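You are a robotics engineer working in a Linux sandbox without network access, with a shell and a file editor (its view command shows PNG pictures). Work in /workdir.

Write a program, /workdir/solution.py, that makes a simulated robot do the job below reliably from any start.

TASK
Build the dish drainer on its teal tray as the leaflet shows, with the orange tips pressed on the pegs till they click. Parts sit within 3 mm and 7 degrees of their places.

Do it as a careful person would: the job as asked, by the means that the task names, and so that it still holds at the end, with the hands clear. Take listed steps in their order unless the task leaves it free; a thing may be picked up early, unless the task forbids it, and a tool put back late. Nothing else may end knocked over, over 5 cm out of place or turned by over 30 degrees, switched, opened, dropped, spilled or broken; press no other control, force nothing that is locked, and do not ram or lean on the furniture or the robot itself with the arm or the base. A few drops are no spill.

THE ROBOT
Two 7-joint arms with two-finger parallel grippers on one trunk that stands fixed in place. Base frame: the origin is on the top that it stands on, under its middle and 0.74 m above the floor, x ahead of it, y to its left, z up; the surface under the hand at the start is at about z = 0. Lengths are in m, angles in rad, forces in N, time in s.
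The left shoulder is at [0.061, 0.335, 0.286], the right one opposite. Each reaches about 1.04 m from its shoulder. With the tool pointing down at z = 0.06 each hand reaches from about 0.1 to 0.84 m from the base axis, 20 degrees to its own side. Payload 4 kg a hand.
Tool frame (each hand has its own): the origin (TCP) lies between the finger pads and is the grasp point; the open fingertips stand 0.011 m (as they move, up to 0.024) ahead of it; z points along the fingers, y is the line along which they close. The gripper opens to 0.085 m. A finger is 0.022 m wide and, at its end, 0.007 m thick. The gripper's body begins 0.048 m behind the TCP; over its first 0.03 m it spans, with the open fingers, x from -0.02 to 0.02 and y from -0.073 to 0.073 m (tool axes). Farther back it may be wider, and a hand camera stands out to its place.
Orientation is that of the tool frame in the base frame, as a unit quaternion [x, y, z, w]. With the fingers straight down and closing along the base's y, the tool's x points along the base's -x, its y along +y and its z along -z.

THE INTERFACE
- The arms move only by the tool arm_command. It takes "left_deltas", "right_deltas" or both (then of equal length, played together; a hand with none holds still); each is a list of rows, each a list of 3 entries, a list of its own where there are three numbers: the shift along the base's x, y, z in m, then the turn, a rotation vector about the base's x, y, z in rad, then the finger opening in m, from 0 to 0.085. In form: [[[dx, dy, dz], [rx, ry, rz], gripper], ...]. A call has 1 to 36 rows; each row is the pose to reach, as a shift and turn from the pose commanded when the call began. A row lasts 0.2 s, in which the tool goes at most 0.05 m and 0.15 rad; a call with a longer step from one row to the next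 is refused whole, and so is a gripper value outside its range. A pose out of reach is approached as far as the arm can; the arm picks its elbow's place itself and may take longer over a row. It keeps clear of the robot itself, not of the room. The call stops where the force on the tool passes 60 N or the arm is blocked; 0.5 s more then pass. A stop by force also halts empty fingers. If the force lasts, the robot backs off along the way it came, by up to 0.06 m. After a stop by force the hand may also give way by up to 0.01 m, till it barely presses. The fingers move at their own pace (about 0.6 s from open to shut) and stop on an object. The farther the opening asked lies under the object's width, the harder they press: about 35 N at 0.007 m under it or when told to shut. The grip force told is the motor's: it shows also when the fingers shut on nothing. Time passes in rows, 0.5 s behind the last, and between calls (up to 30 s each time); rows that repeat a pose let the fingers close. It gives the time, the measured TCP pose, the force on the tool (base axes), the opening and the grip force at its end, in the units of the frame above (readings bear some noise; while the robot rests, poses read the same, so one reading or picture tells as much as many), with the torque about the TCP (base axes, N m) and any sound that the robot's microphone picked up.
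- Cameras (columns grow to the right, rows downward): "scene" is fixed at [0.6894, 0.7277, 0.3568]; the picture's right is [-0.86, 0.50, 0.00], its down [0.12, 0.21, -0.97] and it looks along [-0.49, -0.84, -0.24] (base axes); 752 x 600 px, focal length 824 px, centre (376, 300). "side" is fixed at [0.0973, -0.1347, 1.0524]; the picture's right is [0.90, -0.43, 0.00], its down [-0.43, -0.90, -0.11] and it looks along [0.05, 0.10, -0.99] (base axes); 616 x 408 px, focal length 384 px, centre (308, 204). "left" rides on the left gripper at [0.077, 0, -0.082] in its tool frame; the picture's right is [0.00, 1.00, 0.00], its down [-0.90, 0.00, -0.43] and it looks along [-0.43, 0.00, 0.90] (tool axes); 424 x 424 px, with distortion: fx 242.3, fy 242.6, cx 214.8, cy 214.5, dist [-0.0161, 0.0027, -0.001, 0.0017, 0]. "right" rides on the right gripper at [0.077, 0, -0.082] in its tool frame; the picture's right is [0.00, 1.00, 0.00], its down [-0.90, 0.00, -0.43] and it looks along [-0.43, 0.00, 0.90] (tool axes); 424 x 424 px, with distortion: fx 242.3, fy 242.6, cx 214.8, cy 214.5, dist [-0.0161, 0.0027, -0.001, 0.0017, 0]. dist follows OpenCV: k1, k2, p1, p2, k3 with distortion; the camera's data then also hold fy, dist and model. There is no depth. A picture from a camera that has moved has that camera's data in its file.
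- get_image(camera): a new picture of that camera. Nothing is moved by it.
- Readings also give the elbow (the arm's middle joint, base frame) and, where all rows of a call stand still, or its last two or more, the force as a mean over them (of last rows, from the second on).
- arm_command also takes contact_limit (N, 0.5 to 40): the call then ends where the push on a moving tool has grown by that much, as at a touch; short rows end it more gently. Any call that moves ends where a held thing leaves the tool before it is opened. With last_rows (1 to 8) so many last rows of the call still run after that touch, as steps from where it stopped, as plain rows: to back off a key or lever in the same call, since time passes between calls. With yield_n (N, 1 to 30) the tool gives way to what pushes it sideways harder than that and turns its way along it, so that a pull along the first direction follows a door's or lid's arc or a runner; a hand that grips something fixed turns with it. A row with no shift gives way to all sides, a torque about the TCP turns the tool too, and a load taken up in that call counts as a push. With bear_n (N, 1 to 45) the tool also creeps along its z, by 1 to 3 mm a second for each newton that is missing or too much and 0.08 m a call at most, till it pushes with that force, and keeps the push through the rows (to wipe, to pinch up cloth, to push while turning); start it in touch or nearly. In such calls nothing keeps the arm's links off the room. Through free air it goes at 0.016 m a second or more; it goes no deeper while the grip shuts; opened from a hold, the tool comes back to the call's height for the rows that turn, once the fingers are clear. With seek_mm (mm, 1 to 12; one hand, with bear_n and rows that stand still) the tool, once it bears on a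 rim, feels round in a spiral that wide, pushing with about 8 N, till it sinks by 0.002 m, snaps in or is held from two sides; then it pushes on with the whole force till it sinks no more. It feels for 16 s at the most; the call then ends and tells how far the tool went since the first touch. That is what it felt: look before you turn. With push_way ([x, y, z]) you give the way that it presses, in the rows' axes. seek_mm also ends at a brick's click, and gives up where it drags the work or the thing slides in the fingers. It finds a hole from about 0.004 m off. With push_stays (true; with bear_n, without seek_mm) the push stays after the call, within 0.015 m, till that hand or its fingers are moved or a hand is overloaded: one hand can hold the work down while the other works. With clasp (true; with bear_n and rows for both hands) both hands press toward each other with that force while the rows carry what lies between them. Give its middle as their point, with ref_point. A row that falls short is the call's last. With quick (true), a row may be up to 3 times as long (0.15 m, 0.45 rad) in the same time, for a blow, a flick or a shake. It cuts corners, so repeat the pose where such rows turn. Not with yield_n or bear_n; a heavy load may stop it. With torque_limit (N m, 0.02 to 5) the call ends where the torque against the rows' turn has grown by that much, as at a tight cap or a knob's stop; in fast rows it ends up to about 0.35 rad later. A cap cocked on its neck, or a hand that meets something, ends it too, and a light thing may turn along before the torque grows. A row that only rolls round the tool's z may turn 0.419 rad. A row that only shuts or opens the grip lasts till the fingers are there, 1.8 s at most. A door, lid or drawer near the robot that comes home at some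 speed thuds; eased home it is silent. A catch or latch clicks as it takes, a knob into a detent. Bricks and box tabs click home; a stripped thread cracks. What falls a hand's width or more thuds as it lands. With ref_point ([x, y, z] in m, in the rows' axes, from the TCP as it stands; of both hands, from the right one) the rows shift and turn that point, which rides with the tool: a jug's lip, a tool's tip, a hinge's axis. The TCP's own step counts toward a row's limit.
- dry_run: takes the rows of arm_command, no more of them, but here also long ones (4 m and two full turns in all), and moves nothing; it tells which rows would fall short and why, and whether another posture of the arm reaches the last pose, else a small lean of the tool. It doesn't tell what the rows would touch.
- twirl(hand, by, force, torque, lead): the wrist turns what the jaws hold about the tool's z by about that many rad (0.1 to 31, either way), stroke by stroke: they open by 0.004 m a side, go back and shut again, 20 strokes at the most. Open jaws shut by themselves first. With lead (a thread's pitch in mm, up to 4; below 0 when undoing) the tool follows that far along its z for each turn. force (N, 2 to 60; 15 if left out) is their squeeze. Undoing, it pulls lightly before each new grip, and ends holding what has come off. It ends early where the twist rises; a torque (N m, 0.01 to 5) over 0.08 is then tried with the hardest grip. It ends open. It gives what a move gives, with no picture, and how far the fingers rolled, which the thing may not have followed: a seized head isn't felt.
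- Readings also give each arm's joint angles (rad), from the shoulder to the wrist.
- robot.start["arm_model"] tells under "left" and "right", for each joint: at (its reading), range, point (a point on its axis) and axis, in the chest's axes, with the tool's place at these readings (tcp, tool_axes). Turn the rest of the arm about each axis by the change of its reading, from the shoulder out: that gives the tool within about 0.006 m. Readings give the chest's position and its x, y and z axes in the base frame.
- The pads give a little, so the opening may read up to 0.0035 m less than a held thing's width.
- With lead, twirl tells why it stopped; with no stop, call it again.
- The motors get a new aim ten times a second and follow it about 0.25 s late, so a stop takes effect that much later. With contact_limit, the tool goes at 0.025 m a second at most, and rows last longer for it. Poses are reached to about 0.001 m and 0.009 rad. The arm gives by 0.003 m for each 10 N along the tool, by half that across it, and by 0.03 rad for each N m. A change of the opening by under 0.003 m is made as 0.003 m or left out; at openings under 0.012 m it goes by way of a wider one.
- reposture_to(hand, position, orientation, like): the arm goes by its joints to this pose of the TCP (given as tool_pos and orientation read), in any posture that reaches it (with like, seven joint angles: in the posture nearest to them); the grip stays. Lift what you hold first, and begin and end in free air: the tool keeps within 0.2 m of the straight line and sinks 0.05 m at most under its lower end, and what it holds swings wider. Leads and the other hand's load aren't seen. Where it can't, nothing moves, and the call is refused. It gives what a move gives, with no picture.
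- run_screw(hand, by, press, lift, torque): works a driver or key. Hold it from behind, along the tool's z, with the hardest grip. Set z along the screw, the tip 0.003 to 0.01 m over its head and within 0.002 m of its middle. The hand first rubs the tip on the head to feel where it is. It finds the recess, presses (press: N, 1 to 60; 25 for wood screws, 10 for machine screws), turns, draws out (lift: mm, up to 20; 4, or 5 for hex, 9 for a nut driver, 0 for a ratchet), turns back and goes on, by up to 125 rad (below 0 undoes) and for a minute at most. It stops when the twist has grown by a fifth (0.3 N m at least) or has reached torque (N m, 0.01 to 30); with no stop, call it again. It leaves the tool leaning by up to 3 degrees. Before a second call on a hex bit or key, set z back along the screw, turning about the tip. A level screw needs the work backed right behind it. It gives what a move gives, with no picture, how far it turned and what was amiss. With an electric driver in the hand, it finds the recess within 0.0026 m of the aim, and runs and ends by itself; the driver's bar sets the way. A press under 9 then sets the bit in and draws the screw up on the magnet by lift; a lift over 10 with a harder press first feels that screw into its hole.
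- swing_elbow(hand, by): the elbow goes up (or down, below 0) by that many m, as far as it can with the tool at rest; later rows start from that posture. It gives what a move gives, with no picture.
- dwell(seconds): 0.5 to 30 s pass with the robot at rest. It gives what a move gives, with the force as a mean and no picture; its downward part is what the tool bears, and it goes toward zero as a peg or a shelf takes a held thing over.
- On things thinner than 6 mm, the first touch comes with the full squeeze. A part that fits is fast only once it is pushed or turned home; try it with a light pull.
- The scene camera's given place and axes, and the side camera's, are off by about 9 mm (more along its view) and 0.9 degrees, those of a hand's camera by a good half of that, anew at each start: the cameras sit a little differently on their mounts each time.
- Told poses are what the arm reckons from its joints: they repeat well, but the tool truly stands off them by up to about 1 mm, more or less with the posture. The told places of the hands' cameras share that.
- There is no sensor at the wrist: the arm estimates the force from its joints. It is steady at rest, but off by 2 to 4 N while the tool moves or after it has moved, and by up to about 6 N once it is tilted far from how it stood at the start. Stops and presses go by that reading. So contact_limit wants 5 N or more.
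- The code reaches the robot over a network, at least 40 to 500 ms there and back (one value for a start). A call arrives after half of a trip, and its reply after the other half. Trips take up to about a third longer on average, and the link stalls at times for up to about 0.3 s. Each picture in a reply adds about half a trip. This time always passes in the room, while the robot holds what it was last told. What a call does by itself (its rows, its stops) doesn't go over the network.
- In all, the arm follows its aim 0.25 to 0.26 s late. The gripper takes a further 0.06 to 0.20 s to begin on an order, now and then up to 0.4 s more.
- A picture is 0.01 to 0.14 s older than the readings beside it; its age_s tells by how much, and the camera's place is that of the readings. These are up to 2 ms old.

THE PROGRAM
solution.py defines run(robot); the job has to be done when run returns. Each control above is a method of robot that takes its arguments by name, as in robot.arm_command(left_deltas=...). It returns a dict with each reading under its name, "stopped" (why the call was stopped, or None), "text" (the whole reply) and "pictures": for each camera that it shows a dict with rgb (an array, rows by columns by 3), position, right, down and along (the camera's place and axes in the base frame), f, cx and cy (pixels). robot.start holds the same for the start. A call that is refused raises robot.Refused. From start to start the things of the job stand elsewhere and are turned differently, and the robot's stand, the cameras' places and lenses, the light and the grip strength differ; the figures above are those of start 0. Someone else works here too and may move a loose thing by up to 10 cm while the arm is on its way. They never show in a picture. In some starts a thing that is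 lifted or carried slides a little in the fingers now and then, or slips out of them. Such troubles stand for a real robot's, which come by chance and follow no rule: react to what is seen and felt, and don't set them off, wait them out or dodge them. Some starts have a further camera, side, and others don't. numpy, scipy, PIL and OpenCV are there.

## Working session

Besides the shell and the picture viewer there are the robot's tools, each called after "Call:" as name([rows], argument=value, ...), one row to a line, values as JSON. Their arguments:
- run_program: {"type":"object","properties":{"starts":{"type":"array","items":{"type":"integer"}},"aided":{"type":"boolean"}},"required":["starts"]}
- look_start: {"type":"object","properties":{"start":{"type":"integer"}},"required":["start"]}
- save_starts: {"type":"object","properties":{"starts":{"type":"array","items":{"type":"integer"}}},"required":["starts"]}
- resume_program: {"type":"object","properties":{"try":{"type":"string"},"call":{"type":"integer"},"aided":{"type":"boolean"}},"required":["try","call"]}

Start 0 reads:
clock: 0.0
left_tool_pos: [0.4486, 0.0962, 0.2792]
left_orientation: [0.001, 1.0, -0.001, 0.0]
left_force: [0.0, 0.0, 0.0]
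left_wrist_torque: [0.0, 0.0, 0.0]
left_width: 0.0852
left_finger_force: 0.0
left_joint angles: [0.192, 0.422, -0.52, 1.475, 0.211, 1.302, 2.414]
left_elbow: [0.2268, 0.3041, 0.6711]
right_tool_pos: [0.3496, -0.2984, 0.3432]
right_orientation: [0.002, 1.0, 0.0, 0.0]
right_force: [0.0, 0.0, 0.0]
right_wrist_torque: [0.0, 0.0, 0.0]
right_width: 0.0852
right_finger_force: 0.0
right_joint angles: [1.918, -0.572, 1.136, 1.81, 0.513, 1.592, 2.299]
right_elbow: [0.1441, -0.536, 0.6431]
chest position: [-0.0001, 0.0002, 0.2859]
chest axes: [[1.0, 0.0, 0.0], [0.0, 1.0, 0.0], [0.0, 0.0, 1.0]]
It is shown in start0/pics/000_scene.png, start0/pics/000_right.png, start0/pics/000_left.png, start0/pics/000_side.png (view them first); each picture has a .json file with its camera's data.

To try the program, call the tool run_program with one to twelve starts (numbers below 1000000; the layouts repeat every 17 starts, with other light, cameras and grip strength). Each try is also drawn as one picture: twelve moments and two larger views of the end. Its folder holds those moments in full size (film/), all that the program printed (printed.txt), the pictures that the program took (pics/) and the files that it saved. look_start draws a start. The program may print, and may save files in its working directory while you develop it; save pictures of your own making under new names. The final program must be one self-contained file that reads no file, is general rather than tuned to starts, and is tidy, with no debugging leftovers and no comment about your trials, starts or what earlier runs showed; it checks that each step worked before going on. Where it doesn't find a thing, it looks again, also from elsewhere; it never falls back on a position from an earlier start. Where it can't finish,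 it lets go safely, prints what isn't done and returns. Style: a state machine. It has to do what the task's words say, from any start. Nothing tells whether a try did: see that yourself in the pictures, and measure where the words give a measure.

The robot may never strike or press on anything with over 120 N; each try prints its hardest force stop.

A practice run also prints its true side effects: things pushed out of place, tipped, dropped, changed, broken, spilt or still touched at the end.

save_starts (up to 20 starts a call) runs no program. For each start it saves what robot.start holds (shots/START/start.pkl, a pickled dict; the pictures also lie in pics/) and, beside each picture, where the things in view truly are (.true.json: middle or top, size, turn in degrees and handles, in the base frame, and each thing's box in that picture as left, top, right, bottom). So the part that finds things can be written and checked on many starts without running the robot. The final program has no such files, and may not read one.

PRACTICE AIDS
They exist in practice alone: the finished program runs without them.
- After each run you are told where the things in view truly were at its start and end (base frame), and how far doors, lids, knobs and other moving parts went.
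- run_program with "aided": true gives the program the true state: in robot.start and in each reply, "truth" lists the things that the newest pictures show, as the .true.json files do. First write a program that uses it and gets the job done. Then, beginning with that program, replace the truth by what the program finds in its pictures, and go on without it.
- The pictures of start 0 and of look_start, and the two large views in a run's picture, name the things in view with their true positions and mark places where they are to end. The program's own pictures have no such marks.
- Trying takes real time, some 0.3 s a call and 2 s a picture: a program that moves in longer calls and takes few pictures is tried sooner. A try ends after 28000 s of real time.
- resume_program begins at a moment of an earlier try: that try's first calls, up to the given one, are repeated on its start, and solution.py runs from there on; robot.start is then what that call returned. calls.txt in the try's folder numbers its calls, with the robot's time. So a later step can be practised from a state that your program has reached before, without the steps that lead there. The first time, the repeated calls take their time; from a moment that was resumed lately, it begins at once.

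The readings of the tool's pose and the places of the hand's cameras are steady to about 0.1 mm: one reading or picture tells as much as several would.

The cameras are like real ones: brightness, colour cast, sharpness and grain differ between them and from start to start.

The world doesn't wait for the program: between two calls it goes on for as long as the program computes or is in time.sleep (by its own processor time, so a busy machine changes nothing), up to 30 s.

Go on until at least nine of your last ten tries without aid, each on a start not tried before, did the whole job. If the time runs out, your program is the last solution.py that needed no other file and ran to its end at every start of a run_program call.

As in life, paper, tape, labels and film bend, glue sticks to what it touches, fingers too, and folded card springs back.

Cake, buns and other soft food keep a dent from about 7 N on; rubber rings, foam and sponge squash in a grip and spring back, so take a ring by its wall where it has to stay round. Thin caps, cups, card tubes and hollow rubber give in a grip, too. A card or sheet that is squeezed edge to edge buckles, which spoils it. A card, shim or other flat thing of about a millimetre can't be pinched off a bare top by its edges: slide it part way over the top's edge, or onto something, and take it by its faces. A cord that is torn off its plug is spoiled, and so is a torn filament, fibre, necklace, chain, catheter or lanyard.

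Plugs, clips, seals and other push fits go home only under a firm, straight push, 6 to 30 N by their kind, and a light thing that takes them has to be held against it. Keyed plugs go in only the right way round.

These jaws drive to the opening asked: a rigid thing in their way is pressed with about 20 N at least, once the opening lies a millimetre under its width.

```bash
cd /workdir; ls -laR . | head -50; for f in start0/pics/*.json; do echo $f; cat $f; echo; done; nproc; free -g; python3 -c "import cv2, scipy, numpy; print(cv2.__version__, scipy.__version__, numpy.__version__)"
```

```text
.:
total 16
drwxr-xr-x  4 agent agent 4096 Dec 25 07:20 .
drwxr-xr-x 22 root  root  4096 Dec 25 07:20 ..
drwxr-xr-x  2 agent agent 4096 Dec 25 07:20 pics
drwxr-xr-x  3 agent agent 4096 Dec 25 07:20 start0

./pics:
total 8
drwxr-xr-x 2 agent agent 4096 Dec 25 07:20 .
drwxr-xr-x 4 agent agent 4096 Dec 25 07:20 ..

./start0:
total 12
drwxr-xr-x 3 agent agent 4096 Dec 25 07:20 .
drwxr-xr-x 4 agent agent 4096 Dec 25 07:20 ..
drwxr-xr-x 2 agent agent 4096 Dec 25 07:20 pics

./start0/pics:
total 1596
drwxr-xr-x 2 agent agent   4096 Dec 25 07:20 .
drwxr-xr-x 3 agent agent   4096 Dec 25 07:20 ..
-rw-r--r-- 1 agent agent    274 Jan  1  1970 000_left.json
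-rw-r--r-- 1 agent agent 266108 Jan  1  1970 000_left.png
-rw-r--r-- 1 agent agent    273 Jan  1  1970 000_right.json
-rw-r--r-- 1 agent agent 293680 Jan  1  1970 000_right.png
-rw-r--r-- 1 agent agent    197 Jan  1  1970 000_scene.json
-rw-r--r-- 1 agent agent 641383 Jan  1  1970 000_scene.png
-rw-r--r-- 1 agent agent    199 Jan  1  1970 000_side.json
-rw-r--r-- 1 agent agent 403479 Jan  1  1970 000_side.png
start0/pics/000_left.json
{"position": [0.3716, 0.0967, 0.3602], "right": [0.002, 1.0, -0.0023], "down": [0.9032, -0.0009, 0.4293], "along": [0.4293, -0.0029, -0.9032], "f": 242.3, "cx": 214.8, "cy": 214.5, "fy": 242.6, "dist": [-0.0161, 0.0027, -0.001, 0.0017, 0], "model": "radial", "age_s": 0.026}
start0/pics/000_right.json
{"position": [0.2727, -0.2983, 0.4248], "right": [0.0033, 1.0, -0.0006], "down": [0.9033, -0.0027, 0.429], "along": [0.429, -0.002, -0.9033], "f": 242.3, "cx": 214.8, "cy": 214.5, "fy": 242.6, "dist": [-0.0161, 0.0027, -0.001, 0.0017, 0], "model": "radial", "age_s": 0.055}
start0/pics/000_scene.json
{"position": [0.6894, 0.7277, 0.3568], "right": [-0.8641, 0.5033, 0.0], "down": [0.1228, 0.2109, -0.9698], "along": [-0.4881, -0.838, -0.2441], "f": 824.2, "cx": 376.0, "cy": 300.0, "age_s": 0.076}
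start0/pics/000_side.json
{"position": [0.0973, -0.1347, 1.0524], "right": [0.9029, -0.4299, 0.0], "down": [-0.4271, -0.8969, -0.1143], "along": [0.0492, 0.1032, -0.9934], "f": 384.2, "cx": 308.0, "cy": 204.0, "age_s": 0.054}
2
               total        used        free      shared  buff/cache   available
Mem:               3           0           3           0           0           3
Swap:              0           0           0
4.12.0 1.16.1 2.3.5
```

View /workdir/start0/pics/000_scene.png

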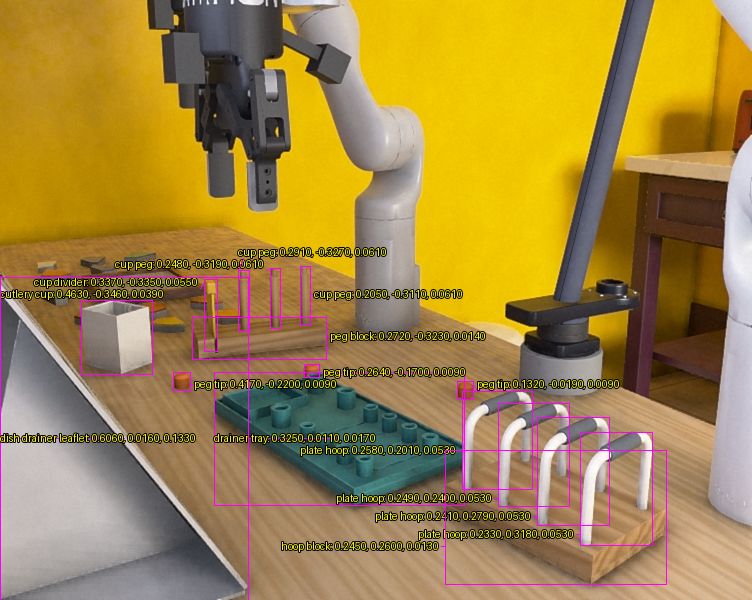

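View /workdir/start0/pics/000_side.png

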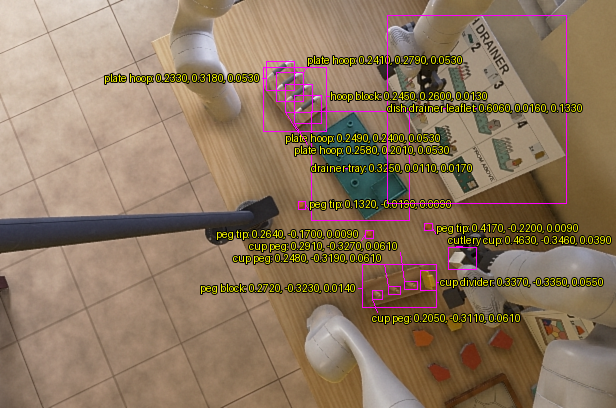

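View /workdir/start0/pics/000_left.png

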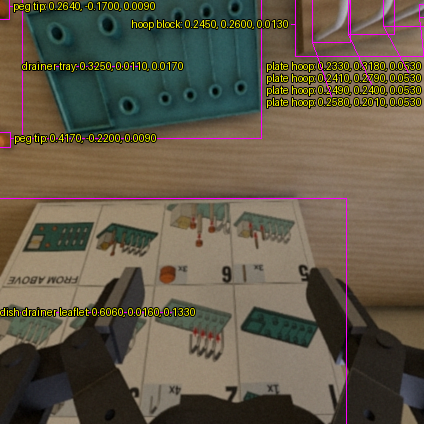

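View /workdir/start0/pics/000_right.png

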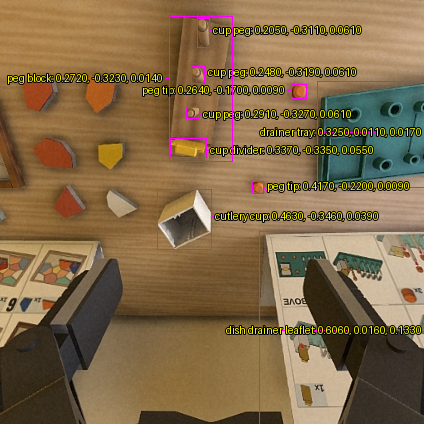

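Call:
save_starts(starts=[0,1,2,3,4,5,6,7,8,9,10,11,12,13,14,15,16])

```text
shots/0: start.pkl, pics/000_scene.true.json, pics/000_right.true.json, pics/000_left.true.json, pics/000_side.true.json
shots/1: start.pkl, pics/000_scene.true.json, pics/000_right.true.json, pics/000_left.true.json, pics/000_side.true.json
shots/2: start.pkl, pics/000_scene.true.json, pics/000_right.true.json, pics/000_left.true.json, pics/000_side.true.json
shots/3: start.pkl, pics/000_scene.true.json, pics/000_right.true.json, pics/000_left.true.json, pics/000_side.true.json
shots/4: start.pkl, pics/000_scene.true.json, pics/000_right.true.json, pics/000_left.true.json, pics/000_side.true.json
shots/5: start.pkl, pics/000_scene.true.json, pics/000_right.true.json, pics/000_left.true.json, pics/000_side.true.json
shots/6: start.pkl, pics/000_scene.true.json, pics/000_right.true.json, pics/000_left.true.json, pics/000_side.true.json
shots/7: start.pkl, pics/000_scene.true.json, pics/000_right.true.json, pics/000_left.true.json, pics/000_side.true.json
shots/8: start.pkl, pics/000_scene.true.json, pics/000_right.true.json, pics/000_left.true.json, pics/000_side.true.json
shots/9: start.pkl, pics/000_scene.true.json, pics/000_right.true.json, pics/000_left.true.json, pics/000_side.true.json
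shots/10: start.pkl, pics/000_scene.true.json, pics/000_right.true.json, pics/000_left.true.json, pics/000_side.true.json
shots/11: start.pkl, pics/000_scene.true.json, pics/000_right.true.json, pics/000_left.true.json, pics/000_side.true.json
shots/12: start.pkl, pics/000_scene.true.json, pics/000_right.true.json, pics/000_left.true.json, pics/000_side.true.json
shots/13: start.pkl, pics/000_scene.true.json, pics/000_right.true.json, pics/000_left.true.json, pics/000_side.true.json
shots/14: start.pkl, pics/000_scene.true.json, pics/000_right.true.json, pics/000_left.true.json, pics/000_side.true.json
shots/15: start.pkl, pics/000_scene.true.json, pics/000_right.true.json, pics/000_left.true.json, pics/000_side.true.json
shots/16: start.pkl, pics/000_scene.true.json, pics/000_right.true.json, pics/000_left.true.json, pics/000_side.true.json
```

```bash
cd /workdir; ls -R shots/0; cat shots/0/pics/000_side.true.json; echo; python3 -c "
import pickle,pprint
d=pickle.load(open('shots/0/start.pkl','rb'))
for k,v in d.items():
    if k=='pictures':
        for c,p in v.items(): print(c,{a:(b if a!='rgb' else b.shape) for a,b in p.items()})
    else: print(k,repr(v))
"
```

```text
shots/0:
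pics
start.pkl

shots/0/pics:
000_left.json
000_left.png
000_left.true.json
000_right.json
000_right.png
000_right.true.json
000_scene.json
000_scene.png
000_scene.true.json
000_side.json
000_side.png
000_side.true.json
{"time_s": 0.0, "things": [{"name": "drainer tray", "centre": [0.325, 0.011, 0.017], "size": [0.27, 0.144, 0.034], "yaw": -82.0, "tilt": 0, "foot_top_z": [0.0, 0.034], "box": [311, 111, 409, 220]}, {"name": "plate hoop", "centre": [0.233, 0.318, 0.053], "size": [0.013, 0.09, 0.091], "yaw": -78.0, "tilt": 0, "foot_top_z": [0.008, 0.099], "box": [266, 61, 294, 90]}, {"name": "plate hoop", "centre": [0.241, 0.279, 0.053], "size": [0.013, 0.09, 0.091], "yaw": -78.0, "tilt": 0, "foot_top_z": [0.008, 0.099], "box": [276, 72, 303, 101]}, {"name": "plate hoop", "centre": [0.249, 0.24, 0.053], "size": [0.013, 0.09, 0.091], "yaw": -78.0, "tilt": 0, "foot_top_z": [0.008, 0.099], "box": [285, 84, 312, 112]}, {"name": "plate hoop", "centre": [0.258, 0.201, 0.053], "size": [0.013, 0.09, 0.091], "yaw": -78.0, "tilt": 0, "foot_top_z": [0.008, 0.099], "box": [294, 95, 321, 123]}, {"name": "cup peg", "centre": [0.205, -0.311, 0.061], "size": [0.012, 0.012, 0.105], "yaw": -100.0, "tilt": 0, "foot_top_z": [0.008, 0.113], "box": [372, 290, 382, 299]}, {"name": "cup peg", "centre": [0.248, -0.319, 0.061], "size": [0.012, 0.012, 0.105], "yaw": -100.0, "tilt": 0, "foot_top_z": [0.008, 0.113], "box": [388, 286, 400, 294]}, {"name": "cup peg", "centre": [0.291, -0.327, 0.061], "size": [0.012, 0.012, 0.105], "yaw": -100.0, "tilt": 0, "foot_top_z": [0.008, 0.113], "box": [404, 281, 417, 289]}, {"name": "cutlery cup", "centre": [0.463, -0.346, 0.039], "size": [0.054, 0.068, 0.078], "yaw": -152.0, "tilt": 0, "foot_top_z": [0.0, 0.078], "box": [448, 247, 476, 269]}, {"name": "cup divider",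 "centre": [0.337, -0.335, 0.055], "size": [0.047, 0.012, 0.094], "yaw": -100.0, "tilt": 0, "foot_top_z": [0.008, 0.102], "box": [420, 270, 436, 290]}, {"name": "peg tip", "centre": [0.417, -0.22, 0.009], "size": [0.019, 0.019, 0.017], "yaw": -153.0, "tilt": 0, "foot_top_z": [0.0, 0.017], "box": [424, 223, 432, 230]}, {"name": "peg tip", "centre": [0.264, -0.17, 0.009], "size": [0.019, 0.019, 0.017], "yaw": 68.0, "tilt": 0, "foot_top_z": [0.0, 0.017], "box": [365, 230, 373, 238]}, {"name": "peg tip", "centre": [0.132, -0.019, 0.009], "size": [0.019, 0.019, 0.017], "yaw": -49.0, "tilt": 0, "foot_top_z": [0.0, 0.017], "box": [298, 201, 305, 209]}, {"name": "dish drainer leaflet", "centre": [0.606, 0.016, 0.133], "size": [0.42, 0.193, 0.265], "yaw": -89.0, "tilt": 0, "foot_top_z": [0.0, 0.265], "box": [387, 15, 566, 203]}, {"name": "peg block", "centre": [0.272, -0.323, 0.014], "size": [0.064, 0.18, 0.028], "yaw": -100.0, "tilt": 0, "foot_top_z": [0.0, 0.028], "box": [362, 264, 436, 307]}, {"name": "hoop block", "centre": [0.245, 0.26, 0.013], "size": [0.15, 0.104, 0.026], "yaw": -78.0, "tilt": 0, "foot_top_z": [0.0, 0.026], "box": [263, 67, 326, 131]}]}
stopped None
text 'clock: 0.0\nleft_tool_pos: [0.4486, 0.0962, 0.2792]\nleft_orientation: [0.001, 1.0, -0.001, 0.0]\nleft_force: [0.0, 0.0, 0.0]\nleft_wrist_torque: [0.0, 0.0, 0.0]\nleft_width: 0.0852\nleft_finger_force: 0.0\nleft_joint angles: [0.192, 0.422, -0.52, 1.475, 0.211, 1.302, 2.414]\nleft_elbow: [0.2268, 0.3041, 0.6711]\nright_tool_pos: [0.3496, -0.2984, 0.3432]\nright_orientation: [0.002, 1.0, 0.0, 0.0]\nright_force: [0.0, 0.0, 0.0]\nright_wrist_torque: [0.0, 0.0, 0.0]\nright_width: 0.0852\nright_finger_force: 0.0\nright_joint angles: [1.918, -0.572, 1.136, 1.81, 0.513, 1.592, 2.299]\nright_elbow: [0.1441, -0.536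, 0.6431]\nchest position: [-0.0001, 0.0002, 0.2859]\nchest axes: [[1.0, 0.0, 0.0], [0.0, 1.0, 0.0], [0.0, 0.0, 1.0]]'
clock 0.0
left_tool_pos [0.4486, 0.0962, 0.2792]
left_orientation [0.001, 1.0, -0.001, 0.0]
left_force [0.0, 0.0, 0.0]
left_wrist_torque [0.0, 0.0, 0.0]
left_width 0.0852
left_finger_force 0.0
left_joint angles [0.192, 0.422, -0.52, 1.475, 0.211, 1.302, 2.414]
left_elbow [0.2268, 0.3041, 0.6711]
right_tool_pos [0.3496, -0.2984, 0.3432]
right_orientation [0.002, 1.0, 0.0, 0.0]
right_force [0.0, 0.0, 0.0]
right_wrist_torque [0.0, 0.0, 0.0]
right_width 0.0852
right_finger_force 0.0
right_joint angles [1.918, -0.572, 1.136, 1.81, 0.513, 1.592, 2.299]
right_elbow [0.1441, -0.536, 0.6431]
chest position [-0.0001, 0.0002, 0.2859]
chest axes [[1.0, 0.0, 0.0], [0.0, 1.0, 0.0], [0.0, 0.0, 1.0]]
scene {'position': array([0.6894, 0.7277, 0.3568]), 'right': array([-0.8641,  0.5033,  0.    ]), 'down': array([ 0.1228,  0.2109, -0.9698]), 'along': array([-0.4881, -0.838 , -0.2441]), 'f': 824.2, 'cx': 376.0, 'cy': 300.0, 'age_s': 0.076, 'rgb': (600, 752, 3)}
right {'position': array([ 0.2727, -0.2983,  0.4248]), 'right': array([ 3.3e-03,  1.0e+00, -6.0e-04]), 'down': array([ 0.9033, -0.0027,  0.429 ]), 'along': array([ 0.429 , -0.002 , -0.9033]), 'f': 242.3, 'cx': 214.8, 'cy': 214.5, 'fy': 242.6, 'dist': array([-0.0161,  0.0027, -0.001 ,  0.0017,  0.    ]), 'model': 'radial', 'age_s': 0.055, 'rgb': (424, 424, 3)}
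left {'position': array([0.3716, 0.0967, 0.3602]), 'right': array([ 0.002 ,  1.    , -0.0023]), 'down': array([ 9.032e-01, -9.000e-04,  4.293e-01]), 'along': array([ 0.4293, -0.0029, -0.9032]), 'f': 242.3, 'cx': 214.8, 'cy': 214.5, 'fy': 242.6, 'dist': array([-0.0161,  0.0027, -0.001 ,  0.0017,  0.    ]), 'model': 'radial', 'age_s': 0.026, 'rgb': (424, 424, 3)}
side {'position': array([ 0.0973, -0.1347,  1.0524]), 'right': array([ 0.9029, -0.4299,  0.    ]), 'down': array([-0.4271, -0.8969, -0.1143]), 'along': array([ 0.0492,  0.1032, -0.9934]), 'f': 384.2, 'cx': 308.0, 'cy': 204.0, 'age_s': 0.054, 'rgb': (408, 616, 3)}
arm_model {'left': {'at': [0.19146, 0.42167, -0.52081, 1.47498, 0.21188, 1.30114, 2.41292], 'range': [[-3.05433, 3.05433], [-2.19911, 2.19911], [-3.05433, 3.05433], [0.03491, 2.53073], [-3.05433, 3.05433], [-2.04204, 2.04204], [-3.05433, 3.05433]], 'point': [[0.06, 0.33, -0.1283], [0.061, 0.3353, 0.0], [0.1468, 0.3252, 0.192], [0.2274, 0.3039, 0.3852], [0.3731, 0.1649, 0.3311], [0.449, 0.0966, 0.3029], [0.4488, 0.0963, 0.1354]], 'axis': [[0.0, 0.0, -1.0], [0.1903, 0.9817, 0.0], [0.4018, -0.0779, 0.9124], [0.6107, 0.7652, -0.2036], [0.7176, -0.6436, -0.2661], [0.6675, 0.7447, -0.001], [-0.0005, -0.0009, -1.0]], 'slides': [False, False, False, False, False, False, False], 'tcp': [0.4487, 0.0962, -0.0066], 'tool_axes': [[-1.0, 0.0021, 0.0005], [0.0021, 1.0, -0.0009], [-0.0005, -0.0009, -1.0]]}, 'right': {'at': [1.91829, -0.57177, 1.13638, 1.8106, 0.5126, 1.59209, 2.2986], 'range': [[-3.05433, 3.05433], [-2.19911, 2.19911], [-3.05433, 3.05433], [0.03491, 2.53073], [-3.05433, 3.05433], [-2.04204, 2.04204], [-3.05433, 3.05433]], 'point': [[0.06, -0.33, -0.1283], [0.0651, -0.3282, 0.0], [0.1098, -0.433, 0.1769], [0.1444, -0.5364, 0.357], [0.2794, -0.3777, 0.3646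], [0.35, -0.2987, 0.3669], [0.3498, -0.2985, 0.1994]], 'axis': [[0.0, 0.0, 1.0], [-0.9403, -0.3405, 0.0], [-0.1843, 0.5088, -0.8409], [-0.6555, 0.5739, 0.4909], [-0.6677, -0.7441, -0.0216], [-0.7443, 0.6679, 0.0007], [0.0004, -0.0006, 1.0]], 'slides': [False, False, False, False, False, False, False], 'tcp': [0.3497, -0.2984, 0.0574], 'tool_axes': [[-1.0, 0.0035, 0.0004], [0.0035, 1.0, 0.0006], [-0.0004, 0.0006, -1.0]]}}
```

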